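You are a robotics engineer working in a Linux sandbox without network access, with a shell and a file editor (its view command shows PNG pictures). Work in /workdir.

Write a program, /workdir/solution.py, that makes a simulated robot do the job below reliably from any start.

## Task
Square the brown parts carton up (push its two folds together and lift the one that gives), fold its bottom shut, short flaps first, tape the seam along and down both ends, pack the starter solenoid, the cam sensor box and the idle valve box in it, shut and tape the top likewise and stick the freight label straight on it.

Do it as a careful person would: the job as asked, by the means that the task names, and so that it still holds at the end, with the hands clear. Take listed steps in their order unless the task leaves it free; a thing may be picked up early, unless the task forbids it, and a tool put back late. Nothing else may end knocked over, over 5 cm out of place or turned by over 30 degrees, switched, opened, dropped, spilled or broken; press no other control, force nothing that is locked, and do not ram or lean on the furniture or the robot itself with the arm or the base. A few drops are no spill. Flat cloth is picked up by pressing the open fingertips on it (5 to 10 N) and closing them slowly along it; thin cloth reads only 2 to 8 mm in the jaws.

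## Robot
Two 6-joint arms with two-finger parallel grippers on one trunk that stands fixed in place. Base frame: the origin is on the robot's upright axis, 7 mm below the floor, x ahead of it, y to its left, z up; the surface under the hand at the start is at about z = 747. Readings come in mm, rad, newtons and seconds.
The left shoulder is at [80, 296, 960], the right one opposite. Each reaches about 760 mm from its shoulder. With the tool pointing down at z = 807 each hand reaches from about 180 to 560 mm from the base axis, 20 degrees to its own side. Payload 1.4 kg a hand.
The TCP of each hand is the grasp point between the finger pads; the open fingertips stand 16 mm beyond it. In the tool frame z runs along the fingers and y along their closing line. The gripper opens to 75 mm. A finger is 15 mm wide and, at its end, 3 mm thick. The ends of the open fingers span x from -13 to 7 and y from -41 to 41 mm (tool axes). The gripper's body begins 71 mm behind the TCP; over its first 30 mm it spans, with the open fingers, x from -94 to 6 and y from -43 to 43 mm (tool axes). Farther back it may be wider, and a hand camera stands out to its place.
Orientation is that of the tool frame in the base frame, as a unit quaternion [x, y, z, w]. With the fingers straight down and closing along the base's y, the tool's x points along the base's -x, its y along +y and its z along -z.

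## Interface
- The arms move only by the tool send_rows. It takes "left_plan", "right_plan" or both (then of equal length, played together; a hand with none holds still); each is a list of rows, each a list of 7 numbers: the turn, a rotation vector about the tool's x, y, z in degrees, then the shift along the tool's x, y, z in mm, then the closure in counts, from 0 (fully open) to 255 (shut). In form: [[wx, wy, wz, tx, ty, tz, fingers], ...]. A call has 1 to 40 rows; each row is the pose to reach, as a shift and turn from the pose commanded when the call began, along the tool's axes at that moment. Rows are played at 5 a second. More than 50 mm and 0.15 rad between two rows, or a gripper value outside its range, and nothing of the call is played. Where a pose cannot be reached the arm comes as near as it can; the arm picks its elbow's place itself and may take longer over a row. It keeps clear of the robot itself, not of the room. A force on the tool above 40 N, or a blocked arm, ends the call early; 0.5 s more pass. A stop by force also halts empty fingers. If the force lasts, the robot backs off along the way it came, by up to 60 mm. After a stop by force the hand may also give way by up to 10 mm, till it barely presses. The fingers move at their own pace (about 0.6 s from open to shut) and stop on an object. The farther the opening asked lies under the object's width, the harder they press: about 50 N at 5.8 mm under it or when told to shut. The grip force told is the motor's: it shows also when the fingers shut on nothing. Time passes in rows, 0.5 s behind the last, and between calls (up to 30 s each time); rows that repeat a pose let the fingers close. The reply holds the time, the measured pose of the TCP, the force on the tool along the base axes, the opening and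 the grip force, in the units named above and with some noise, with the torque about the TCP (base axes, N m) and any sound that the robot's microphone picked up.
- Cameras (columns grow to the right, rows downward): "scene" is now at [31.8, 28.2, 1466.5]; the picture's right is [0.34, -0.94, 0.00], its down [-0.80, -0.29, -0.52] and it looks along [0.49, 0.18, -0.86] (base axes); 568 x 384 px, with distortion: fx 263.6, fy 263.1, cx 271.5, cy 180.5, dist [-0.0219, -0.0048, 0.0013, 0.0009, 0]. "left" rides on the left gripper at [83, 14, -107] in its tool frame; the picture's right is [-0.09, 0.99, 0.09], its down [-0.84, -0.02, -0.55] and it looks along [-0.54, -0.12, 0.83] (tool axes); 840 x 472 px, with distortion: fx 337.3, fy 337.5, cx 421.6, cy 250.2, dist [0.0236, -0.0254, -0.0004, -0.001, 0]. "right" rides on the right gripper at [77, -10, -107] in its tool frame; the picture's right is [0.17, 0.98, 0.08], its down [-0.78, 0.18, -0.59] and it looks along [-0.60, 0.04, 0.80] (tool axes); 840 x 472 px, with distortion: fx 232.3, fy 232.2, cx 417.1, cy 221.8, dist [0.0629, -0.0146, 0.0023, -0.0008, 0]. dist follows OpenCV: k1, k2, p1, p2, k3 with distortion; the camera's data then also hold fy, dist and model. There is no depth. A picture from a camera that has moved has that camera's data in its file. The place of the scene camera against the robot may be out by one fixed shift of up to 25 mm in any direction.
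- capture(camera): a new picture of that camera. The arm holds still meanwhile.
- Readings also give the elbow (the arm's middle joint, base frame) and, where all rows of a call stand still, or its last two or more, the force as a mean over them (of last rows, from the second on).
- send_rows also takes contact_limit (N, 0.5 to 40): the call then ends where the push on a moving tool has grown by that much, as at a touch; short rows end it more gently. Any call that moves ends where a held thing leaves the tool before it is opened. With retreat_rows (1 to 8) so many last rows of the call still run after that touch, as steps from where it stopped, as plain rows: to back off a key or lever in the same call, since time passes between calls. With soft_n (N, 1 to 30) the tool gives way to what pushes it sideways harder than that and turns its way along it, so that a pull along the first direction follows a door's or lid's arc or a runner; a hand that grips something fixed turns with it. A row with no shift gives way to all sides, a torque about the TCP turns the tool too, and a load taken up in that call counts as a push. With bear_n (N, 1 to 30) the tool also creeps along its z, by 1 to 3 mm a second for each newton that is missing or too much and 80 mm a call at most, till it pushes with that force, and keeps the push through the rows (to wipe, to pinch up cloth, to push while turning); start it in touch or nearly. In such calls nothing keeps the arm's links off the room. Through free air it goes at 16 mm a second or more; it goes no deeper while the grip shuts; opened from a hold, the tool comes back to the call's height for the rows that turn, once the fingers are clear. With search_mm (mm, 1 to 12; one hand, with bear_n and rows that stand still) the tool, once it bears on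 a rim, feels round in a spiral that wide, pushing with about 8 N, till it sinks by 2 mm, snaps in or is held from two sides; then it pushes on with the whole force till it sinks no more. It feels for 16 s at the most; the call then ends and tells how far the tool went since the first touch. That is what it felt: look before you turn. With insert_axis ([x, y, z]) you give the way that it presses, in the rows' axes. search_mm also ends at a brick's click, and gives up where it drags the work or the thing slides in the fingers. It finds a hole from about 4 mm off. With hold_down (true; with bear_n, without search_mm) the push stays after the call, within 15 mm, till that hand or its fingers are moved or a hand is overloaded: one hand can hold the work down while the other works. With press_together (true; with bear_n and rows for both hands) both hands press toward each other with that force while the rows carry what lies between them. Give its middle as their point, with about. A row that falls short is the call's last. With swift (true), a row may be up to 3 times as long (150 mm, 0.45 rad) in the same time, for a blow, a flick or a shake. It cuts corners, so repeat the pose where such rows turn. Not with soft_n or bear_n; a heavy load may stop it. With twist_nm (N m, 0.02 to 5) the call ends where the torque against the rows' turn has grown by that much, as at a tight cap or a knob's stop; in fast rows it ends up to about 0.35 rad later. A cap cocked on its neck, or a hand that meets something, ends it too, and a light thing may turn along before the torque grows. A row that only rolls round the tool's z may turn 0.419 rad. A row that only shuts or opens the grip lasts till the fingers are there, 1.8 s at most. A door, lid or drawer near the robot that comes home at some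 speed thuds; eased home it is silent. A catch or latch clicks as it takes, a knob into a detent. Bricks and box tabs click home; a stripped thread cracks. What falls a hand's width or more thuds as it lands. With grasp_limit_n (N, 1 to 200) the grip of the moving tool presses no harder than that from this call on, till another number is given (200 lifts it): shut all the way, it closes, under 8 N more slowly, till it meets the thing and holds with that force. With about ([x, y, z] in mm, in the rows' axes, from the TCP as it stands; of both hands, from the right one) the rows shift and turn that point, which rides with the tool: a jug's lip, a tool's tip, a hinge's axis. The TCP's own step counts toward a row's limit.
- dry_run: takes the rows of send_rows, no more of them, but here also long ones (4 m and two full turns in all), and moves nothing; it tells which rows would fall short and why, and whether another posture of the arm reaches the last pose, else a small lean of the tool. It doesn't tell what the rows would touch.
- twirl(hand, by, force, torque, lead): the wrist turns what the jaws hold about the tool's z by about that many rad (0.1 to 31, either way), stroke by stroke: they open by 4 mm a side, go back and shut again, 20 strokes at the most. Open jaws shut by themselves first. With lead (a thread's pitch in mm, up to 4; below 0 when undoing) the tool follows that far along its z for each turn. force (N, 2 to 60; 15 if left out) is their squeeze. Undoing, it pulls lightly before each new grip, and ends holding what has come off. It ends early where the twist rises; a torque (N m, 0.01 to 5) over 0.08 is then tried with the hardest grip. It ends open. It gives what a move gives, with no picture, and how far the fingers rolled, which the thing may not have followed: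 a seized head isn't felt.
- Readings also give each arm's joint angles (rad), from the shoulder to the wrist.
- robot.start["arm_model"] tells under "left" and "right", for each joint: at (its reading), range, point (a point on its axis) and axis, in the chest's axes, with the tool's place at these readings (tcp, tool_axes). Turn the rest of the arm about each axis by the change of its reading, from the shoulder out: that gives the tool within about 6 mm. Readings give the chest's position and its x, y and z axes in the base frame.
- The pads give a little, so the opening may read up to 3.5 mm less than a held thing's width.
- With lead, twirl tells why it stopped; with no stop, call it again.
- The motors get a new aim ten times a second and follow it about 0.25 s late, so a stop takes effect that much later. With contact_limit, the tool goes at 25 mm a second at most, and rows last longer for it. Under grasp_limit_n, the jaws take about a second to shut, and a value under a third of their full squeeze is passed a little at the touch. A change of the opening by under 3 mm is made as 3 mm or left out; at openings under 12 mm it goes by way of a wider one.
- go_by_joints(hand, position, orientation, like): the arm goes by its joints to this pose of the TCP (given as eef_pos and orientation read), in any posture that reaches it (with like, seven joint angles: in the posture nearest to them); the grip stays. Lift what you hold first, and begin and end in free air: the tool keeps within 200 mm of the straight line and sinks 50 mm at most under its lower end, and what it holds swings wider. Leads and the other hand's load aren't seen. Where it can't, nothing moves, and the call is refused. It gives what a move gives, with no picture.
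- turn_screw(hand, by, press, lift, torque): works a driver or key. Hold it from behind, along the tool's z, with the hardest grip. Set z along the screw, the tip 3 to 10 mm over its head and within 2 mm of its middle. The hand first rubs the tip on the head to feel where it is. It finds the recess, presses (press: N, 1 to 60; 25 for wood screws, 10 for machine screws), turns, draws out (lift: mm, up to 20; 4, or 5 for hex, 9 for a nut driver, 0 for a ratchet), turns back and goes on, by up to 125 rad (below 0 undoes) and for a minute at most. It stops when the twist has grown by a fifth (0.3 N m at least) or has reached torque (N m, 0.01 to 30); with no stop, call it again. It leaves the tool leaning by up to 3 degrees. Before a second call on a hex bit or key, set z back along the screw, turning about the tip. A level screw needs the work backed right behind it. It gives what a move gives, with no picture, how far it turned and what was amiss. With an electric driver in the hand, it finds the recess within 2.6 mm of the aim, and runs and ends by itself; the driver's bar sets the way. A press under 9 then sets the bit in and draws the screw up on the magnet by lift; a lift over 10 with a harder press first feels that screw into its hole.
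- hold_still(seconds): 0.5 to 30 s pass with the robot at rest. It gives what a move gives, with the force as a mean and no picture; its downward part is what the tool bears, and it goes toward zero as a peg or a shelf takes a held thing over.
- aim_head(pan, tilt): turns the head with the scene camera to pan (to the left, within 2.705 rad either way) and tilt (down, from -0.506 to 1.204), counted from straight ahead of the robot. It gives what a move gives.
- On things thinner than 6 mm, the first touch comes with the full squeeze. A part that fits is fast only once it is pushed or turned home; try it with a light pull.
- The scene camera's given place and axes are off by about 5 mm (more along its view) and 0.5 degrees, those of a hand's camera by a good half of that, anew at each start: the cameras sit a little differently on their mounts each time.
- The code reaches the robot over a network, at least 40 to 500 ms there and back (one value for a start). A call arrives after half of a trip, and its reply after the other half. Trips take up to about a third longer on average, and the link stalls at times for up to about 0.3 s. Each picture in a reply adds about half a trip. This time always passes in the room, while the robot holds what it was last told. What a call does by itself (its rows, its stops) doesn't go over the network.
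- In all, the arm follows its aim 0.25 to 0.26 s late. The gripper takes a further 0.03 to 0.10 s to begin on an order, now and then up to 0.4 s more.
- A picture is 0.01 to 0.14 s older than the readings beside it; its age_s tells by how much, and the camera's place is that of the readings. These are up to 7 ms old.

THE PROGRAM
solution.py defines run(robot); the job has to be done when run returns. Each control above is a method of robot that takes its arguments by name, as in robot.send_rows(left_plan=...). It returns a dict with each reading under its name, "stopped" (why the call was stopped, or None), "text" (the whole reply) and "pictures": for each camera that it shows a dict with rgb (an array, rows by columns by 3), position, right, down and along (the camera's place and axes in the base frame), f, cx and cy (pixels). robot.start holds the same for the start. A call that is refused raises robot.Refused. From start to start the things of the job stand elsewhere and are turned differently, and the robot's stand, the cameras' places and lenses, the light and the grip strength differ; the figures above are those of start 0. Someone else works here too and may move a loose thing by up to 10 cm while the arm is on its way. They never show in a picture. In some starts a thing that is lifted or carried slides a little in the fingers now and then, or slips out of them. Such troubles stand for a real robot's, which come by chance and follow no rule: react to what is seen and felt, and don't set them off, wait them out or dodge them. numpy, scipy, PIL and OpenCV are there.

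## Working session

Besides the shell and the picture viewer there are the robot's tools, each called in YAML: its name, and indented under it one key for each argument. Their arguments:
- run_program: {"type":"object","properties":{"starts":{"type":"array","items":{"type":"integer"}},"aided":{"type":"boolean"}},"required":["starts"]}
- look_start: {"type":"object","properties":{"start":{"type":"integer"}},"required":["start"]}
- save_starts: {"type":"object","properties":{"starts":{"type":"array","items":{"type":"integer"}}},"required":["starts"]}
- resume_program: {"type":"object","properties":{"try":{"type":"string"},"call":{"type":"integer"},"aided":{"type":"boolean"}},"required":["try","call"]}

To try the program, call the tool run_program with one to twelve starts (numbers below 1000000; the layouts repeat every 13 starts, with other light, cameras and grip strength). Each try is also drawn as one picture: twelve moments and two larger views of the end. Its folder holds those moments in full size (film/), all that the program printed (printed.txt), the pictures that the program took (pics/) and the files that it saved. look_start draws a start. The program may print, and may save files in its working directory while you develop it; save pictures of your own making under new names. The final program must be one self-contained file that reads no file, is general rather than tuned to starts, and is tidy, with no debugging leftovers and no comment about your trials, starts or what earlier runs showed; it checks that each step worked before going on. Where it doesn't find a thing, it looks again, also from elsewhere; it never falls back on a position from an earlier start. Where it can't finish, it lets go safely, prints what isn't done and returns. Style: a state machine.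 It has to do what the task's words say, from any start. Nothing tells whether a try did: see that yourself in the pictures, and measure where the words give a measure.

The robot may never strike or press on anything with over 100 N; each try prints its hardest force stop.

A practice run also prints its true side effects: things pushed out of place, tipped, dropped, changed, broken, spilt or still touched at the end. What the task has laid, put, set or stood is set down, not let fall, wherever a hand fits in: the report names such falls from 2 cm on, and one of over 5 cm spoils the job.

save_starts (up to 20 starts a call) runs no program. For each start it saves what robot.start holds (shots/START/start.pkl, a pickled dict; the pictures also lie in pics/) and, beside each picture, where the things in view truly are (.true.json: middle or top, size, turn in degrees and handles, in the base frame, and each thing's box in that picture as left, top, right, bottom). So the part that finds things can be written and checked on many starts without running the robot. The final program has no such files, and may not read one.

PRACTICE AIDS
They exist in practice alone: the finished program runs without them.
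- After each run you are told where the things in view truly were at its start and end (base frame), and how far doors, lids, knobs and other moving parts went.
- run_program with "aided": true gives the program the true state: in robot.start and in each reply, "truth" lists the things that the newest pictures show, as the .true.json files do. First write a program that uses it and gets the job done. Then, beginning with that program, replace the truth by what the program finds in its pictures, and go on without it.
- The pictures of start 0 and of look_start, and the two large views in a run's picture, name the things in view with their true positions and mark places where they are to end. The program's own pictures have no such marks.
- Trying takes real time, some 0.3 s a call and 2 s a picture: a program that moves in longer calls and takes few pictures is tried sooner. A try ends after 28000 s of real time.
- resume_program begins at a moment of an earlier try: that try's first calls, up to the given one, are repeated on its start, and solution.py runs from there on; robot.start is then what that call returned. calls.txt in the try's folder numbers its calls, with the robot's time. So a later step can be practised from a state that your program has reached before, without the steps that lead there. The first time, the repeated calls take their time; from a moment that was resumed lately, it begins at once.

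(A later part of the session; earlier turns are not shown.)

```bash
cd /workdir && wc -l src/*.py && cat src/pack.py
```

```text
    99 src/calib.py
   482 src/find.py
   386 src/fold.py
   324 src/job.py
    87 src/label.py
   146 src/lib0.py
   116 src/model.py
   154 src/pack.py
   180 src/plan.py
   222 src/rig.py
   191 src/see.py
   367 src/tape.py
    81 src/top.py
    73 src/turn.py
    53 src/vis0.py
  2961 total
def pick_room(rig, part, P, G):
    """The room that each grasp leaves at the part's place P, and which way round the part is best taken for it."""
    rooms = [leeway(rig, "left", np.stack([T @ G, pose(85 * UP) @ T @ G], 1), (part.name, "arm", "bench"), part.gape)
             for T in (P, P @ turn(UP, 180))]
    over_bench = box_gap(moved(P @ G, hand_balls(part.gape)), rig.room["bench"])
    return np.minimum(np.max(rooms, 0), 4 * over_bench + 4), P @ turn(UP, 180 * np.argmax(rooms, 0))


def floor_of(rig, carton):
    """Axes on the floor of the upright carton, x along it toward the robot."""
    return pose([*carton.K[:2, 3], rig.table + 2 * CARD], rot(UP, heading(-np.sign(carton.K[0, 0]) * carton.K[:3, 0])))


def packing_rooms(rig, carton, parts):
    yield 50 * rig.margin("left", floor_of(rig, carton) @ pose([-36, -32, 40], rot(Y, 25) @ frame(-UP, -Y))) - 3
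    yield on_bench(rig, *carton.K[:2, 3]) - 50
    yield footing(rig, carton.boxes()) + 5
    for part in parts:
        yield box_gap(np.r_[part.P[:3, 3], 0][None], [(carton.K, (LENGTH, WIDTH, 400))]) / 8


def way_in(rig, carton, part, packed, takes):
    """A grasp that `takes` allows, the tool's poses from the part's seat up out of the carton, and their least room.

    The first two parts lie side by side at the far end, the last one before them. A beam search finds the way."""
    floor, half, chance = floor_of(rig, carton), part.size / 2, np.random.default_rng(0)
    boxes = carton_boxes(carton.K, (None,) * 4, carton.top) + [box for other in packed for box in other.boxes(floor @ other.P)]
    lips = [(T @ pose(FLAP / 2 * UP), (24, size[1], 14)) for T, size in boxes[4:8]]
    arm, hand, load = rig.arms["left"], hand_balls(part.size[1] + 8), part.balls() - [0, 0, 0, 3]

    def room(P, G):
        q, margin = arm.joints(P @ G)
        gap = np.minimum(box_gap(arm_balls(arm, q, hand), boxes), box_gap(moved(P, load), boxes + lips))
        return 6 + np.minimum(np.minimum(3 * gap, 200 * margin - 12), 45)

    low, high = (((-60, 34, 0, -26, 0), (-42, 48, 12, 0, 18)),
                 ((-60, -44, 0, -26, -18), (-42, -24, 26, 4, 4)),
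                 ((94 - half[0], -20, -6, 6, -4), (110 - half[0], 20, 14, 32, 16)))[len(packed)]
    u, v, along, tilt, lean = chance.uniform(low, high, (3000, 5)).T
    G = part.grasp(along, -tilt)
    P = floor @ pose(np.column_stack([u, v, half[2] * cosd(lean) + half[1] * np.abs(sind(lean))]),
                     rot(UP, chance.uniform(-5, 5, len(u))) @ rot(X, lean))
    least = room(P, G)
    keep = np.argsort(-least)[:200]
    ways, G, least = P[keep, None], G[keep], np.minimum(least[keep], takes(G[keep]))
    cost = np.exp(-least / 6)
    for _ in range(14):
        keep = np.repeat(np.argsort(cost)[:25], 40)
        last, step = ways[keep, -1], chance.uniform(-1, 1, (len(keep), 5))
        P = pose(last[:, :3, 3] + step[:, :3] * [7, 5, 0] + 13.5 * UP,
                 rot(X, 4 * step[:, 2]) @ rot(Y, 5 * step[:, 3]) @ rot(UP, 2 * step[:, 4]) @ last[:, :3, :3])
        now, ahead = room(P, G[keep]), room(pose(25 * UP) @ P, G[keep])
        ways, G, least = np.concatenate([ways[keep], P[:, None]], 1), G[keep], np.minimum(least[keep], now)
        cost = cost[keep] + np.exp(-now / 6) + 0.1 * np.exp(-ahead / 12) + 0.003 * (step ** 2).sum(1)
    best = np.argmin(cost)
    return G[best], ways[best] @ G[best], least[best]


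def check_held(rig, part):
    if abs(rig.opening("left") + 2 - part.size[1]) > 8:
        raise Failed(f"the {part.name} is not in the hand as it should be")


def fetch(rig, part, G, held):
    """Takes a last look at a part, grips it with the tool at G and lifts it; it then sits in the hand as `held`."""
    P = pick_room(rig, part, part.P, G[None])[1][0]
    travel(rig, "left", pose(85 * UP) @ P @ G, closure(part.gape), rest=3)
    part.confirm(rig, "left")
    way_round = turn(UP, 180 * (part.P[:3, 0] @ P[:3, 0] < 0))
    if apart(part.P @ way_round, P) > 130:
        raise Failed(f"the {part.name} lies otherwise than it seemed to")
    P, part.lost = part.P @ way_round, True
    descend(rig, "left", P @ G)
    rig.grip(rows=7, options={"grasp_limit_n": part.squeeze}, left=SHUT)
    check_held(rig, part)
    part.hold(rig, "left", way_round @ held)
    try:
        rig.move(speed=60, left=pose(50 * UP) @ P @ G)
    except Slipped:
        rig.grip(rows=7, left=SHUT)
        check_held(rig, part)
        rig.move(speed=60, left=pose(50 * UP) @ P @ G)
        rig.anchor("left")
    check_held(rig, part)


def let_go(rig, hand, gap):
    """Lets what the hand holds bear on what is under it, and opens by that much."""
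    rig.arms[hand].take()
    rig.move(speed=60, rest=2, **{hand: pushing(rig.aim(hand), -0.5 * UP)})
    rig.grip(rows=3, options={"grasp_limit_n": 200}, **{hand: closure(rig.opening(hand) + gap)})


def restaging_grasps(rig, part):
    """The best grasps of a part where it lies, how it then sits in the hand, and the room that each leaves."""
    along, tilt, lean, deeper = np.reshape(np.meshgrid(vec(-24, 0, 24) / part.weight, range(-50, 51, 10), range(-16, 17, 8), (0, 0.6)),
                                           (4, -1))
    G, held = part.grasp(along, tilt, lean, deeper), part.grasp(along, tilt, 0, deeper)
    sure = 24 - np.abs(lean) - 0.06 * part.weight * np.abs(tilt - 20) - 0.2 * np.abs(along) + 8 * deeper
    taken = np.minimum(pick_room(rig, part, part.P, G)[0] + 0.2 * sure - 3, sure)
    keep = np.argsort(-taken)[:50]
    return G[keep], held[keep], taken[keep]


def restage(rig, part, wanted):
    """Sets a part down anew, where the grasp `wanted` can take it. A part that is hemmed in is drawn out first."""
    G, held, taken = restaging_grasps(rig, part)
    plain = part.grasp(np.zeros(5), np.arange(-40, 41, 20))
    if taken[0] < 9 and draw_out(rig, part, lambda P: pick_room(rig, part, P, plain)[0].max()):
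        G, held, taken = restaging_grasps(rig, part)

    def at(x, y, yaw):
        return pose([x, y, part.P[2, 3]], rot(UP, yaw))

    def rooms(place):
        yield footing(rig, part.boxes(at(*place)), (part.name,)) - 20
        yield on_bench(rig, *place[:2]) - 40
        yield pick_room(rig, part, at(*place), wanted[None])[0][0] - 8
        yield np.minimum(taken, pick_room(rig, part, at(*place), held)[0]).max()

    places = places_round(vec(400, 210, heading(part.P[:3, 0])), range(-120, 121, 30), range(-120, 181, 30), range(-90, 90, 30))
    place, room = roomiest(places, rooms, min(18, taken.max()))
    if room <= 0:
        raise Failed(f"the {part.name} is out of reach")
    laid, P = pick_room(rig, part, at(*place), held)
    k = np.argmax(np.minimum(taken, laid))
    way_round = inv(part.P) @ pick_room(rig, part, part.P, G)[1][k]
    fetch(rig, part, G[k], held[k])
    travel(rig, "left", pose(40 * UP) @ P[k] @ held[k], rest=0)
    rig.move(speed=70, left=P[k] @ held[k])
    part.lay(rig, P[k] @ way_round)
    part.lost = False
    let_go(rig, "left", 30)
    rig.move(left=pose(60 * UP) @ P[k] @ held[k])


def put_in(rig, carton, part, G, way):
    """Takes a part down the way to its seat in the carton; from then on its pose counts from the carton's floor."""
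    try:
        fetch(rig, part, G, G)
        travel(rig, "left", way[-1])
        rig.move(speed=70, rest=2, left=list(way[-2::-1]))
        if (rig.tool("left") - way[0])[2, 3] > 14:
            rig.move(speed=90, left=list(way[2:]))
            raise Failed(f"the {part.name} does not go down into the carton")
    except Failed:
        over_carton = (np.abs((inv(carton.K) @ rig.tool("left"))[:2, 3]) < [LENGTH / 2, WIDTH / 2]).all()
        if rig.opening("left") > 15 or not over_carton:
            raise
    P = rig.tool("left") @ inv(G)
    part.P = inv(floor_of(rig, carton)) @ pose([*P[:2, 3], rig.table + 2 * CARD + part.size[2] / 2], rot(UP, heading(P[:3, 0])))
    del rig.things[part.name]
    let_go(rig, "left", 11)
    rig.move(speed=90, left=[*way[1:][way[1:, 2, 3] > rig.aim("left")[2, 3]], way[-1]])
```

```bash
cd /workdir && cat src/job.py
```

```text
class Job:
    """The state machine. A state does one step, checks it, and is entered again after a trouble."""
    STEPS = {"calibrate": "finding the arms' and the cameras' errors",
             "find_things": "finding the things",
             "make_room": "making room round the carton",
             "square": "squaring the carton up",
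             "stand": "standing the carton bottom up",
             "fold_bottom_short": "folding the short bottom flaps",
             "fold_bottom_long": "folding the long bottom flaps",
             "tape_bottom": "taping the bottom",
             "turn_over": "turning the carton over",
             "pack": "packing the parts",
             "fold_top_short": "folding the short top flaps",
             "fold_top_long": "folding the long top flaps",
             "tape_top": "taping the top",
             "stick_label": "sticking the label on",
             "put_gun_back": "putting the tape gun back"}
    TRIES = 6

    def __init__(self, robot):
        self.rig, self.troubles = Rig(robot), (Failed, robot.Refused)
        self.state, self.tries = "calibrate", 0
        self.gun, self.feeder, self.parts, self.packed = Gun(), Feeder(), new_parts(), []
        self.carton = self.before = self.gun_home = self.taped = None
        self.bottom_brightness, self.labelled = -np.inf, False

    def look(self, *others):
        return relook(self.rig, self.carton, *others)

    def work(self, action, *args):
        """Does something to the carton, and makes sure by a look that it has taken."""
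        self.before = self.carton.at(self.carton.K)
        action(self.rig, self.carton, *args)
        if self.look(self.before):
            raise Failed("the carton looks as it did before")

    def settle(self, move, rooms, poses, enough=12):
        """Moves the carton, in as many goes as it takes, to one of the poses at which rooms(carton) are wide."""
        for go in range(6):
            room = min(rooms(self.carton))
            if room > enough:
                return
            goal, best = roomiest(poses, lambda K: rooms(self.carton.at(K)), 16)
            if room > max(min(best - 2, enough) - 2 * go, 0):
                return
            move(self.rig, self.carton, goal)
            self.look()
        raise Failed("the carton does not come to where the hands can work on it")

    def poses_round(self, middle, *offsets):
        return [self.carton.placed(*place) for place in places_round(vec(*middle), *offsets)]

    def calibrate(self):
        self.rig.swing(**PARK)
        self.rig.robot.aim_head(pan=-0.1, tilt=1.05)
        calibrate(self.rig)
        self.rig.room = fixtures(self.rig.table)
        return "find_things"

    def find_things(self):
        rig = self.rig
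        sight = survey(rig)
        seek(rig, Leaflet(), *sight)
        if not seek(rig, self.gun, *sight):
            find(rig, self.gun)
        self.carton, self.gun_home = find_flat_carton(rig, *sight), self.gun.P
        for thing in (self.feeder, *self.parts[::-1]):
            if not seek(rig, thing, *sight):
                find(rig, thing)
        return "make_room"

    def make_room(self):
        rig, gun = self.rig, self.gun
        right_gun(rig, gun)
        stand = gun_stand(rig, gun)
        for _ in range(5):
            if apart(gun.P, stand) > 30:
                move_gun(rig, gun, stand)
        park(rig)
        for part in self.parts:
            if box_gap(moved(part.P, part.balls()), self.carton.boxes()) < 30:
                restage(rig, part, part.grasp(0, 0))
        self.look()
        return "square"

    def look_at_walls(self):
        self.look(*[opened(self.rig, front_of(self.carton), angle) for angle in (2, 25, 45, 65, 86)])

    def square(self):
        rig, carton = self.rig, self.carton
        if self.tries:
            self.look_at_walls()
        if carton.square < 10:
            shifts = places_round(np.zeros(3), range(-100, 101, 20), range(-140, 101, 20), range(-40, 41, 8))
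            self.settle(drag, squaring_rooms(rig, carton), [carton.shifted(*shift) for shift in shifts])
        if carton.square < 70:
            square_up(rig, carton, 1 + 0.06 * (self.tries % 3))
            self.look_at_walls()
        if carton.square < 70:
            raise Failed("the carton has not stayed open")
        return "stand"

    def stand(self):
        rig, carton = self.rig, self.carton
        if carton.K[2, 2] < 0.5:
            goals, clear = standing_places(rig), min(footing(rig, carton.boxes()) - 5, 0)
            self.settle(drag, lambda there: (footing(rig, there.boxes()) - clear, carry_plan(rig, there, goals)[0]),
                        [carton.K @ pose(along * UP) for along in (-40, 40, -70, 70, -100)], 0)
            self.work(carry, *goals)
        return "fold_bottom_short"

    def bend_short(self, end, side, move, poses):
        """A short flap that would not fold is tried again with the long flaps bent out of its way."""
        rig, carton = self.rig, self.carton
        if 0 < carton.flaps(end)[side] < 15:
            self.settle(move, lambda there: (footing(rig, there.boxes()), flare_plan(rig, there, end)[0],
                                             bend_plan(rig, there, end, side)[0]), poses, 8)
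            flare(rig, carton, end)
            self.look()
        if carton.flaps(end)[side] < 15:
            self.work(bend, end, side)

    def fold_bottom_short(self):
        rig, carton, goals = self.rig, self.carton, standing_places(self.rig)

        def bring_back():
            if min(apart(carton.K, goal) for goal in goals[:2]) > 90:
                carry(rig, carton, *goals[:2])
                self.look()

        for side in SHORT_SIDES:
            if carton.bottom[side] < 70:
                bring_back()
                self.bend_short(BOTTOM, side, carry, goals)
                bring_back()
                self.work(tuck, side, self.tries % 2)
                return "fold_bottom_short"
        return "fold_bottom_long"

    def ready_for_tape(self, end, move, enough=12):
        poses = self.poses_round((480, -105, 144), range(-60, 61, 20), range(-60, 61, 20), range(-8, 9, 4))
        self.settle(move, lambda there: taping_rooms(self.rig, there, end), poses, enough)

    def fold_long(self, end, move):
        for side in sorted(LONG_SIDES, key=lambda side: -self.carton.flaps(end)[side]):
            if self.carton.flaps(end).min() < 15:
                self.ready_for_tape(end, move)
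            if self.carton.flaps(end)[side] < 15:
                self.work(bend, end, side)
            press_shut(self.rig, self.carton, end, side)
            self.look()

    def fold_bottom_long(self):
        self.fold_long(BOTTOM, carry)
        return "tape_bottom"

    def tape(self, end):
        rig, gun, carton = self.rig, self.gun, self.carton
        ready_gun(rig, gun)
        if self.taped != end:
            self.ready_for_tape(end, tow if carton.flaps(end).min() < 60 else drag, 3)
            self.before = carton.at(carton.K)
            G = tape(rig, carton, gun, end)
            self.taped = end
            travel(rig, "right", pose(50 * UP) @ gun.P @ G)
            lay_gun(rig, gun, gun.P, G)
        self.look()
        if carton.flaps(end).min() < 60 or seam_gapes(rig, carton):
            carton.flaps(end)[1::2], self.taped = rest_angle(89), None
            raise Failed("the tape does not hold the flaps shut")

    def tape_bottom(self):
        self.tape(BOTTOM)
        return "turn_over"

    def stands_open(self):
        """The carton's outline is the same both ways up, but its inside is much darker than its taped bottom."""
        rig, carton = self.rig, self.carton
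        if abs(carton.K[2, 2]) < 0.5:
            return False
        brightness = upper_brightness(rig, carton)
        self.bottom_brightness = max(self.bottom_brightness, brightness)
        if (brightness < self.bottom_brightness - 0.5) != (carton.K[2, 2] < 0):
            carton.become(rig, carton.at(carton.K @ pose(-FLAP * UP) @ turn(Y, 180)))
        return carton.K[2, 2] < 0

    def turn_over(self):
        rig, carton = self.rig, self.carton
        if self.stands_open():
            return "pack"
        if carton.K[2, 2] > 0.5:
            poses = self.poses_round((395, -75, -5), range(-40, 21, 20), range(-80, 41, 20), (-10, 0, 10))
            self.settle(drag, lambda there: rolling_rooms(rig, there, self.parts), poses)
        Ks, ways, room = roll_choices(rig, carton)
        if room <= 0:
            raise Failed("the hands have no room to turn the carton over")
        self.before = carton.at(Ks[len(Ks) // 2 * (carton.K[2, 2] > 0.5)])
        roll_over(rig, carton, Ks, ways)
        self.look(self.before)
        if not self.stands_open():
            raise Failed("the carton has slipped from the fingers")
        return "pack"

    def pack(self):
        rig = self.rig
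        if len(self.packed) == len(self.parts):
            return "fold_top_short"
        part = self.parts[len(self.packed)]
        if part.lost:
            find(rig, part)
        poses = self.poses_round((395, -75, -5), range(-40, 21, 20), range(-60, 41, 20), (-10, 0, 10))
        self.settle(tow, lambda there: packing_rooms(rig, there, self.parts[len(self.packed):]), poses, 5 + 3 * self.tries)

        def plan(takes):
            return way_in(rig, self.carton, part, self.packed, takes)

        G, way, room = plan(lambda G: pick_room(rig, part, part.P, G)[0])
        if pick_room(rig, part, part.P, G[None])[0][0] < 12 or room < 4:
            wanted, _, best = plan(lambda G: np.full(len(G), 99))
            if pick_room(rig, part, part.P, wanted[None])[0][0] < 12:
                restage(rig, part, wanted)
                G, way, room = plan(lambda G: pick_room(rig, part, part.P, G)[0])
        if room < -6:
            raise Failed(f"the {part.name} has no way into the carton")
        put_in(rig, self.carton, part, G, way)
        self.packed.append(part)
        self.look()
        return "pack"

    def fold_top_short(self):
        rig, carton = self.rig, self.carton
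        if carton.top[1::2].max() < 15:
            poses = self.poses_round((445, -105, -75), range(-40, 41, 20), range(-60, 41, 20), (-10, 0, 5))
            self.settle(tow, lambda there: latching_rooms(rig, there), poses)
            for side in SHORT_SIDES:
                self.bend_short(TOP, side, tow, poses)
                if carton.top[side] < 45:
                    self.work(push_down, TOP, side)
            self.work(latch)
        return "fold_top_long"

    def fold_top_long(self):
        self.fold_long(TOP, tow)
        return "tape_top"

    def tape_top(self):
        self.tape(TOP)
        return "stick_label"

    def stick_label(self):
        rig, carton = self.rig, self.carton
        if not self.labelled:
            if self.tries:
                find(rig, self.feeder)
                self.ready_for_tape(TOP, drag, 3)
            lay_label(rig, carton, self.feeder)
            self.labelled = True
        self.look()
        rub_label(rig, seen_label(rig, carton))
        self.look()
        if abs(seen_label(rig, carton)[:3, 0] @ carton.K[:3, 1]) > sind(9):
            raise Failed("the label is not straight")
        return "put_gun_back"

    def put_gun_back(self):
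        rig, gun = self.rig, self.gun
        right_gun(rig, gun)
        for _ in range(5):
            if apart(gun.P, self.gun_home) > 30:
                move_gun(rig, gun, self.gun_home)
        park(rig)
        find(rig, gun)
        if np.linalg.norm((gun.P - self.gun_home)[:3, 3]) > 30 or apart(gun.P, self.gun_home) > 90:
            raise Failed("the tape gun does not lie as it did")
        return "done"

    def withdraw(self):
        """Sets down what the hands hold, lets go, and parks the arms."""
        rig = self.rig
        rig.grip(rows=6, **{hand: arm.grip for hand, arm in rig.arms.items()})
        for hand, arm in rig.arms.items():
            if arm.seat is not None and rig.opening(hand) > 1.2:
                seat = arm.seat
                if apart(rig.tool(hand), seat) > 70:
                    travel(rig, hand, pose(45 * UP) @ seat, skip=("carton",) * (arm.weight == 0))
                rig.move(speed=60, rest=2, **{hand: seat})
            arm.take()
            if np.abs(rig.joints(hand) - PARK[hand]).max() > 0.1:
                rig.grip(options={"grasp_limit_n": 200}, **{hand: closure(rig.opening(hand) + 20)})
                back_off(rig, hand)
            for thing in rig.things.values():
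                if thing.name not in rig.room and hand == thing.hand:
                    thing.lay(rig, thing.P)
                    thing.lost = True
            park(rig, hand)

    def step(self):
        """Runs the present state once. False when it has failed too often."""
        try:
            if self.tries and self.carton is not None:
                self.withdraw()
                self.look(*[self.before] * (self.before is not None))
            self.state, self.tries, self.before = getattr(self, self.state)(), 0, None
        except self.troubles as trouble:
            print(f"Trouble in {self.STEPS[self.state]}: {trouble}.")
            self.tries += 1
        return self.tries < self.TRIES

    def run(self):
        while self.state != "done":
            if not self.step():
                return self.give_up()
        print("The carton is packed, taped and labelled.")

    def give_up(self):
        try:
            self.withdraw()
        except self.troubles as trouble:
            print(f"The hands could not be drawn clear: {trouble}.")
        print("Not done: " + ", ".join(list(self.STEPS.values())[list(self.STEPS).index(self.state):]) + ".")


def run(robot):
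    Job(robot).run()
```

```bash
cd /workdir && cat src/plan.py && cat src/see.py
```

```text
OTHER = {"left": "right", "right": "left"}
ASIDE = (rot(UP, np.arange(0, 360, 2))[:, None] @ rot(Y, (0, 15, 30, 50)) @ X).reshape(-1, 3).T


def fixtures(table):
    """The bench, the robot's own shelf and mast, and the room on the left in which the rack stands, as boxes."""
    return {"bench": [(pose([600, 0, table - 100]), (1200, 2400, 200))],
            "robot": [(pose([-50, 0, 800]), (400, 824, 204)), (pose([-20, 0, 1200]), (140, 140, 700))],
            "rack": [(pose([0, 760, 1000]), (960, 400, 2000)), (pose([0, 660, 1000]), (270, 400, 2000))]}


def tool_balls(arm, width=None):
    return np.vstack([hand_balls(75 * (1 - arm.grip / 255) if width is None else width), arm.held])


def clearance(rig, hand, q, skip=(), width=None):
    """How far the arm, at each of the postures q, stays from each thing in the room and from the other arm."""
    arm, other = rig.arms[hand], rig.arms[OTHER[hand]]
    balls = arm_balls(arm, q, tool_balls(arm, width))
    gaps = [box_gap(balls, boxes) for name, boxes in rig.room.items() if name not in skip]
    if "arm" not in skip:
        gaps.append(ball_gap(balls, arm_balls(other, rig.joints(other.hand), tool_balls(other))))
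    return np.stack(gaps, -1)


def leeway(rig, hand, ways, skip=(), width=None):
    """For each way (a series of tool poses) the least room to spare: mm of clearance, or 0.01 rad in a joint."""
    q, margin = rig.arms[hand].joints(ways)
    for posture in rig.arms[hand].shunned:
        margin = np.minimum(margin, 3 * np.abs(q - posture).max(-1) - 0.3)
    spare = 100 * margin.min(-1)
    good = np.flatnonzero(spare > 0)
    for part in np.array_split(good, 1 + len(good) * q.shape[1] // 1500):
        if len(part):
            spare[part] = np.minimum(spare[part], clearance(rig, hand, q[part], skip, width).min((-1, -2)))
    return spare


def handiest(rig, ways, width, room, complaint, liking=0.0, hands=HANDS, skip=("carton", "arm")):
    """The hand and the way that leave most room, no way counting for more than its own `room`."""
    spare = np.array([np.minimum(leeway(rig, hand, ways, skip, width), room) for hand in hands])
    if spare.max() <= 0:
        raise Failed(complaint)
    hand, way = np.unravel_index(np.argmax(np.where(spare > 0, spare + liking, -1e9)), spare.shape)
    return hands[hand], ways[way]


def swept(rig, hand, ways, width):
    """The balls of an arm along each of these ways."""
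    return arm_balls(rig.arms[hand], rig.arms[hand].joints(ways)[0], hand_balls(width))


def route(rig, hand, start, goal, skip, width):
    """Postures that lead the arm to `goal` clear of the room: straight if it can, else by one or two detours."""
    chance = np.random.default_rng(0)
    ends = clearance(rig, hand, np.array([start, goal]), skip, width)

    def clear(q, berth):
        wanted = (ends - 3 + berth * np.abs(q[:, None] - [start, goal]).max(2, keepdims=True)).min(1)
        if berth < 10:
            wanted = wanted.min(1, keepdims=True)
        return (clearance(rig, hand, q, skip, width) >= np.minimum(wanted, berth)).all(1)

    def free(a, b, berth):
        q = np.linspace(a, b, 8 + int(25 * np.abs(b - a).max()))
        return clear(q[3::5], berth).all() and clear(q, berth).all()

    def length(*way):
        return np.linalg.norm(np.diff([start, *way, goal], axis=0), axis=1).sum()

    for berth, count in ((22, 150), (20, 500), (14, 500), (8, 800)):
        if free(start, goal, berth):
            return [goal]
        stops = start + chance.choice([0, 0.3, 0.5, 0.7, 1, 0, 1], (count, 1)) * (goal - start)
        stops += chance.uniform(0.1, 0.8, (count, 1)) * (0.6 * chance.normal(size=(count, 6)) - vec(0, 1, 0, 0, 0, 0))
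        stops = np.clip(stops, JOINT_LO + 0.15, JOINT_HI - 0.15)
        firsts, lasts = [], []
        for q in sorted(stops[clear(stops, berth)], key=length):
            first, last = free(start, q, berth), free(q, goal, berth)
            if first and last:
                return [q, goal]
            firsts, lasts = firsts + [q] * int(first), lasts + [q] * int(last)
        pairs = [(a, b) for a in firsts for b in lasts]
        for a, b in sorted((pairs[k] for k in chance.permutation(len(pairs))[:600]), key=lambda pair: length(*pair)):
            if free(a, b, berth):
                return [a, b, goal]
    raise Failed(f"the {hand} arm finds no clear way")


def standoff(rig, hand, q, skip, width):
    """The postures from q to one, a little higher or farther back, from which a swing does not catch on the carton."""
    arm = rig.arms[hand]
    poses = np.array([pose(lift * UP) @ arm.tool(q) @ pose(-back * UP) for back in (0, 20) for lift in (0, 12, 24)])
    postures, margin = arm.joints(poses)
    gaps = clearance(rig, hand, postures, skip, width)
    usable = (margin >= min(margin[0], 0.05)) & (gaps > np.minimum(gaps[0], 20) - 2).all(1) & (np.abs(postures - q).max(1) < 0.3)
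    clear = box_gap(moved(poses, tool_balls(arm, width)), [] if "carton" in skip else rig.room.get("carton", []))
    best = np.argmax(np.where(usable, np.minimum(clear, 22), -1e3))
    return [q] + [postures[best]] * (2 if best else 0)


def travel(rig, hand, goal, grip=None, skip=(), rest=1):
    """Takes a hand through free air to a tool pose or a posture."""
    arm = rig.arms[hand]
    if goal.ndim == 2:
        goal, margin = arm.joints(goal)
        if margin < -0.03:
            raise Failed(f"a pose is out of the {hand} hand's reach")
    grip = arm.grip if grip is None else grip
    width = 75 * (1 - grip / 255)
    leaving, arriving = (standoff(rig, hand, q, skip, width) for q in (rig.joints(hand), goal))
    way = leaving[1:] + route(rig, hand, leaving[-1], arriving[-1], skip, width) + arriving[-2::-1]
    rig.swing(rest=rest, grips={hand: grip}, **{hand: way})


def descend(rig, hand, T):
    """Lowers an open hand on to a thing."""
    rig.move(speed=55, rest=2, **{hand: [pose(45 * UP) @ T, T]})
    if (rig.tool(hand) - T)[2, 3] > 14:
        rig.arms[hand].shun(T)
        rig.move(**{hand: pose(60 * UP) @ T})
        raise Failed(f"something is in the {hand} hand's way")


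def park(rig, *hands):
    for hand in hands or HANDS:
        if np.abs(rig.joints(hand) - PARK[hand]).max() > 0.1:
            travel(rig, hand, PARK[hand])
        if rig.arms[hand].adrift:
            rig.anchor(hand)


def footing(rig, boxes, skip=("carton",)):
    """How far these boxes, as one body, stay beside or above everything on the bench."""
    own = (corners(boxes) @ ASIDE).max(0)
    return min(((corners([box]) @ ASIDE).min(0) - own).max()
               for name, others in rig.room.items() if name not in ("bench", *skip) for box in others)


def roomiest(choices, rooms, enough):
    """The first choice for which all that rooms(choice) yields is enough, or else the best; and its room."""
    best = (-np.inf, None)
    for choice in choices:
        least = np.inf
        for room in rooms(choice):
            least = min(least, room)
            if least <= best[0]:
                break
        else:
            best = (least, choice)
        if best[0] >= enough:
            break
    return best[1], best[0]


def places_round(middle, *offsets):
    """All sums of a middle (x, y, yaw) and its three lists of offsets, the nearest first."""
    steps = np.stack(np.meshgrid(*offsets), -1).reshape(-1, 3)
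    return middle + steps[np.argsort(np.linalg.norm(steps * [1, 1, 2.5], axis=1), kind="stable")]


def attitudes(direction, spread, step=12.0, rolls=20):
    """Tool attitudes, at every roll, whose fingers point within `spread` degrees of a direction."""
    R = frame(direction, np.cross(direction, [0.31, 0.17, 0.9]) + 1e-3 * Y)
    leans = [rot(rot(UP, a) @ X, lean) for lean in np.arange(0, spread + 1e-6, step)
             for a in np.linspace(0, 360, max(1, round(360 * sind(lean) / step)), endpoint=False)]
    return (R @ np.array(leans)[:, None] @ rot(UP, np.arange(0, 360, rolls))).reshape(-1, 3, 3)


def back_off(rig, hand):
    """Draws a hand out of wherever it is, by the first way that the arm can go."""
    T, homeward = rig.tool(hand), unit((fk(hand, PARK[hand]) - rig.tool(hand))[:3, 3])
    for first in (-45 * T[:3, 2], 30 * UP, 30 * homeward):
        for then in (50 * UP, 25 * UP + 25 * homeward, 0 * UP):
            way = np.array([T, pose(first) @ T, pose(first + then) @ T])
            gaps = box_gap(swept(rig, hand, way, rig.opening(hand)), rig.room["robot"])
            if rig.margin(hand, way).min() > -0.02 and first[2] > -5 and gaps.min() > min(gaps[0] - 2, 15):
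                with suppress(Failed):
                    rig.move(speed=80, **{hand: list(way)})
                return
CORNERS = np.array([[x, y, z] for x in (-0.5, 0.5) for y in (-0.5, 0.5) for z in (-0.5, 0.5)])
EDGE_POINTS = np.array([[a + s * (b - a), a + (s + 0.02) * (b - a)] for i, a in enumerate(CORNERS) for b in CORNERS[:i]
                        if np.abs(a - b).sum() == 1 for s in np.linspace(0.06, 0.92, 9)])


def tones(rgb):
    """The logarithms of red over green, of green over blue, and of the brightness."""
    logs = np.log(cv2.GaussianBlur(np.asarray(rgb, np.float32), (0, 0), 0.7) + 6)
    return np.dstack([logs[..., :2] - logs[..., 1:], logs.mean(-1)])


def against_bench(view, table, x, y, reach):
    """The picture's tones less those of the bench round x, y, which is the least warm of the wide surfaces there."""
    found = tones(view.rgb)
    near = pick(found, view.project(level_grid(x - reach, x + reach, y - reach, y + reach, table, reach / 25)), np.nan)
    near = near[~np.isnan(near[..., 0])]
    if len(near) < 50:
        return found - np.median(found, (0, 1))
    warmth = near[:, 0] + near[:, 1]
    return found - np.median(near[np.abs(warmth - np.percentile(warmth, 30)) < 0.15], 0)


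def likeness(shades, colour):
    """A map that is 1 where the tones have that colour and falls to 0 at the bench's."""
    axis = np.asarray(colour) / np.sum(np.square(colour))
    along, aside = shades[..., :2] @ axis, shades[..., :2] @ vec(-axis[1], axis[0])
    return (np.clip(along, 0, 1) * np.clip(2 - 3 * np.abs(aside) / np.maximum(along, 1), 0, 1)).astype(np.float32)


def darkness(shades):
    return np.clip(-1.7 * shades[..., 2] - 0.5, 0, 1)


def bareness(shades):
    return np.clip(2 - 10 * np.linalg.norm(shades[..., :2], axis=-1), 0, 1) * (1 - darkness(shades))


def silhouette(view, hulls, scale=1):
    mask = np.zeros((scale * view.h, scale * view.w), np.uint8)
    for points in hulls:
        px = view.project(points.reshape(-1, 3))
        px = px[px[:, 0] > -9e3]
        if len(px) > 2:
            cv2.fillConvexPoly(mask, cv2.convexHull(np.round(scale * (px + 0.5) - 0.5).astype(np.int32)), 1)
    return mask


def pick(image, px, border=0):
    px = px.astype(np.float32)
    return cv2.remap(image, px[..., 0], px[..., 1], cv2.INTER_LINEAR, borderValue=border)


def corners(boxes):
    return np.concatenate([apply(T, CORNERS * size) for T, size in boxes])


def box_edges(boxes):
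    return [apply(T, EDGE_POINTS * size) for T, size in boxes]


def drum_edges(T, radius, length):
    """Edge points of a cylinder along the z axis of T."""
    def at(angle, s):
        return radius * cosd(angle), radius * sind(angle), s * length
    rims = [[at(a, s), at(a + 3, s)] for a in range(0, 360, 15) for s in (-0.5, 0.5)]
    sides = [[at(a, s), at(a, s + 0.03)] for a in range(0, 360, 20) for s in np.linspace(-0.4, 0.4, 6)]
    return apply(T, np.array(rims + sides))


def outline_matches(view, likely, solids, reach):
    """For the edge points on the solids' outline: their numbers, normals and the nearest step in the map."""
    px = view.project(np.concatenate(solids))
    run = px[:, 1] - px[:, 0]
    length = np.linalg.norm(run, axis=1)
    px, normal = px[:, 0], run[:, ::-1] * [1, -1] / (length[:, None] + 1e-9)
    sides = pick(silhouette(view, solids, 3).astype(np.float32),
                 3 * (px[:, None] + normal[:, None] * [[-0.7], [0.7]] + 0.5) - 0.5, np.nan)
    normal *= np.sign(sides[:, :1] - sides[:, 1:])
    on = np.flatnonzero((np.abs(sides[:, 0] - sides[:, 1]) > 0.9) & (length > 0.08))
    if not len(on):
        return on, normal[on], px[on], 0
    steps = np.arange(-reach - 3, reach + 3.1, 0.25)
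    profile = pick(likely, px[on, None] + normal[on, None] * steps[:, None], np.nan)
    seen = ~np.isnan(profile).any(1)
    taps = np.linspace(-3, 3, 25)
    taps = -taps * np.exp(-taps ** 2 / 3)
    fall = np.lib.stride_tricks.sliding_window_view(np.nan_to_num(profile), 25, 1) @ taps / taps[:12].sum()
    best = np.argmax(fall * (1 - 0.3 * (steps[12:-12] / reach) ** 2), 1)
    good = seen & (fall.max(1) > 0.25) & (best > 0) & (best < fall.shape[1] - 1)
    return on[good], normal[on[good]], (px[on] + normal[on] * steps[12:-12][best, None])[good], int(seen.sum())


def fit_outline(maps, shape, x, spread, reaches=(12, 7, 4, 2.5)):
    """Fits shape(x), a list of convex solids, to maps of (view, likeness). Also gives the share of it that fits."""
    prior, share = np.array(x, float), 0.0
    for reach in reaches:
        found = [outline_matches(view, likely, shape(x), reach) for view, likely in maps]

        def residuals(x):
            points = np.concatenate(shape(x))[:, 0]
            return np.concatenate([((view.project(points[on]) - target) * normal).sum(1)
                                   for (view, _), (on, normal, target, _) in zip(maps, found)])

        if sum(len(f[0]) for f in found) < 8:
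            return prior, 0.0
        x = refine(residuals, x, spread, 4, prior, reach / 4)
        share = np.sum(np.abs(residuals(x)) < 1.2) / sum(f[3] for f in found)
    return x, share


def grain(image, faint):
    """The edges of an image as complex numbers: twice their direction, and a length that nears 1 where they are not faint."""
    image = cv2.GaussianBlur(image, (0, 0), 1.2)
    slope = np.atleast_3d(cv2.Sobel(image, -1, 1, 0) + 1j * cv2.Sobel(image, -1, 0, 1))
    return (slope ** 2).sum(-1) / ((np.abs(slope) ** 2).sum(-1) + faint ** 2)


def fit_drawing(view, shades, own, bounds, pieces, starts, steps):
    """Fits pieces(x), convex solids with their tones from back to front, to a picture's edges within the bounds.

    Pieces of tone 1 are to lie on the map `own`, whose NaN pixels are hidden. Also gives how well the edges match."""
    px = view.project(bounds)
    px = np.clip(px[px[:, 0] > -9e3], 0, [view.w, view.h]).astype(int)
    if len(px) < 2 or np.ptp(px, axis=0).min() < 8:
        return starts[0], 0.0
    low, high = px.min(0), px.max(0)
    zoom = 0.8 * np.linalg.norm(bounds.mean(0) - view.T[:3, 3]) / view.K[0, 0]
    shades, own = (cv2.resize(image[low[1]:high[1], low[0]:high[0]], None, fx=zoom, fy=zoom, interpolation=cv2.INTER_CUBIC)
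                   for image in (shades, own))
    seen = np.isfinite(own)
    edges = grain(shades, 0.25)[seen].conj()

    def matches(x):
        drawing = np.zeros(seen.shape, np.float32)
        for points, tone in pieces(x):
            outline = np.round(16 * (zoom * (view.project(points) + 0.5 - low) - 0.5)).astype(np.int32)
            cv2.fillConvexPoly(drawing, cv2.convexHull(outline), tone, shift=4)
        drawn, coloured = grain(drawing, 0.8)[seen], own[seen & (drawing == 1)]
        return vec((drawn * edges).real.sum() / (np.abs(drawn).sum() + 100), coloured.sum() / (len(coloured) + 100))

    def cost(x):
        return -matches(x) @ (1, 0.35)

    def refined(x):
        simplex = x + np.vstack([np.zeros(len(steps)), np.diag(steps)]) - 0.2 * np.array(steps)
        return minimize(cost, x, method="Nelder-Mead", options={"initial_simplex": simplex, "maxfev": 90})

    shifts = np.zeros((9, len(steps)))
    shifts[:, :2] = 1.8 * steps[0] * (np.indices((3, 3)).reshape(2, -1).T - 1)
    fits = sorted((refined(min(x + shifts, key=cost)) for x in starts), key=lambda fit: fit.fun)
    best = min(fits[:1] + [refined(fit.x) for fit in fits[:3]], key=lambda fit: fit.fun)
    return best.x, matches(best.x)[0]


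def patch(x, y, z, length, width, step=14.0):
    """Points that fill a level rectangle."""
    return np.array([[x + u, y + v, z] for u in np.linspace(-length / 2, length / 2, 1 + round(length / step))
                     for v in np.linspace(-width / 2, width / 2, 1 + round(width / step))])


def rim(x, y, z, length, width, step=20.0):
    points = patch(x, y, z, length, width, step)
    return points[(np.abs(points[:, 0] - x) > length / 2 - 1) | (np.abs(points[:, 1] - y) > width / 2 - 1)]


def search(view, table, area, yaws, marks):
    """The best score that marks (a map, a weight, level points) collect in an area, and the x, y and yaw of it."""
    step, best = 4.0, (-1e9,)
    pad = 2 + int(max(np.linalg.norm(points[:, :2], axis=1).max() for _, _, points in marks) / step)
    grid = level_grid(*(np.array(area) + pad * step * vec(-1, 1, -1, 1)), table, step)
    layers = [weight / len(points) * cv2.GaussianBlur(view.sample(grid + points[0, 2] * UP, image), (0, 0), 0.8)
              for image, weight, points in marks]
    for yaw in yaws:
        total = sum(layer[pad - i:-pad - i, pad - j:-pad - j] for layer, (_, _, points) in zip(layers, marks)
                    for i, j, _ in np.round(points @ rot(UP, yaw).T / step).astype(int))
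        _, value, _, (col, row) = cv2.minMaxLoc(total)
        best = max(best, (value, *grid[pad + row, pad + col, :2], yaw))
    return best[0], vec(*best[1:])


def hidden_by_arms(rig, view, loads=True):
    """The pixels that the arms, and their loads, may cover."""
    mask, eye = np.zeros((view.h, view.w), np.uint8), view.T[:3, 3]
    ring = np.column_stack([cosd(np.arange(0, 360, 30)), sind(np.arange(0, 360, 30)), np.zeros(12)])
    for hand, arm in rig.arms.items():
        width = rig.opening(hand)
        balls = arm_balls(arm, rig.joints(hand), tool_balls(arm, width) if loads else hand_balls(width))
        away = np.linalg.norm(balls[:, :3] - eye, axis=1)
        mask |= silhouette(view, [b[:3] + (b[3] + 3 + d / 100) * ring @ frame(b[:3] - eye, view.T[:3, 1]).T
                                  for b, d in zip(balls, away) if d > b[3] + 75])
    return mask > 0
```

```bash
cd /workdir && cat dev/f.sh; grep -n "" runs/120_start132/log.txt | sed -n 1,200p | grep -n -i -E "pack|trouble|look" | cut -c1-220 | sed -n 1,70p
```

```text
f () 
{ 
    awk -v a=$2 -v b=$3 '{n=$1; if(n=="!!"||n=="=="||n=="NOTE")n=$2; if(n+0>=a&&n+0<=b)print}' runs/$1/moves.txt | cut -c1-170
}
80:80:== 279 pack 0 695 s cpu 82
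84:84:== 291 pack 0 735 s cpu 86
90:90:!! 309 the cam sensor box does not go down into the carton @ put_in<pack<step<run
91:91:== 309 pack 1 790 s cpu 93
100:100:== 338 pack 0 864 s cpu 98
107:107:== 360 pack 0 927 s cpu 107
```

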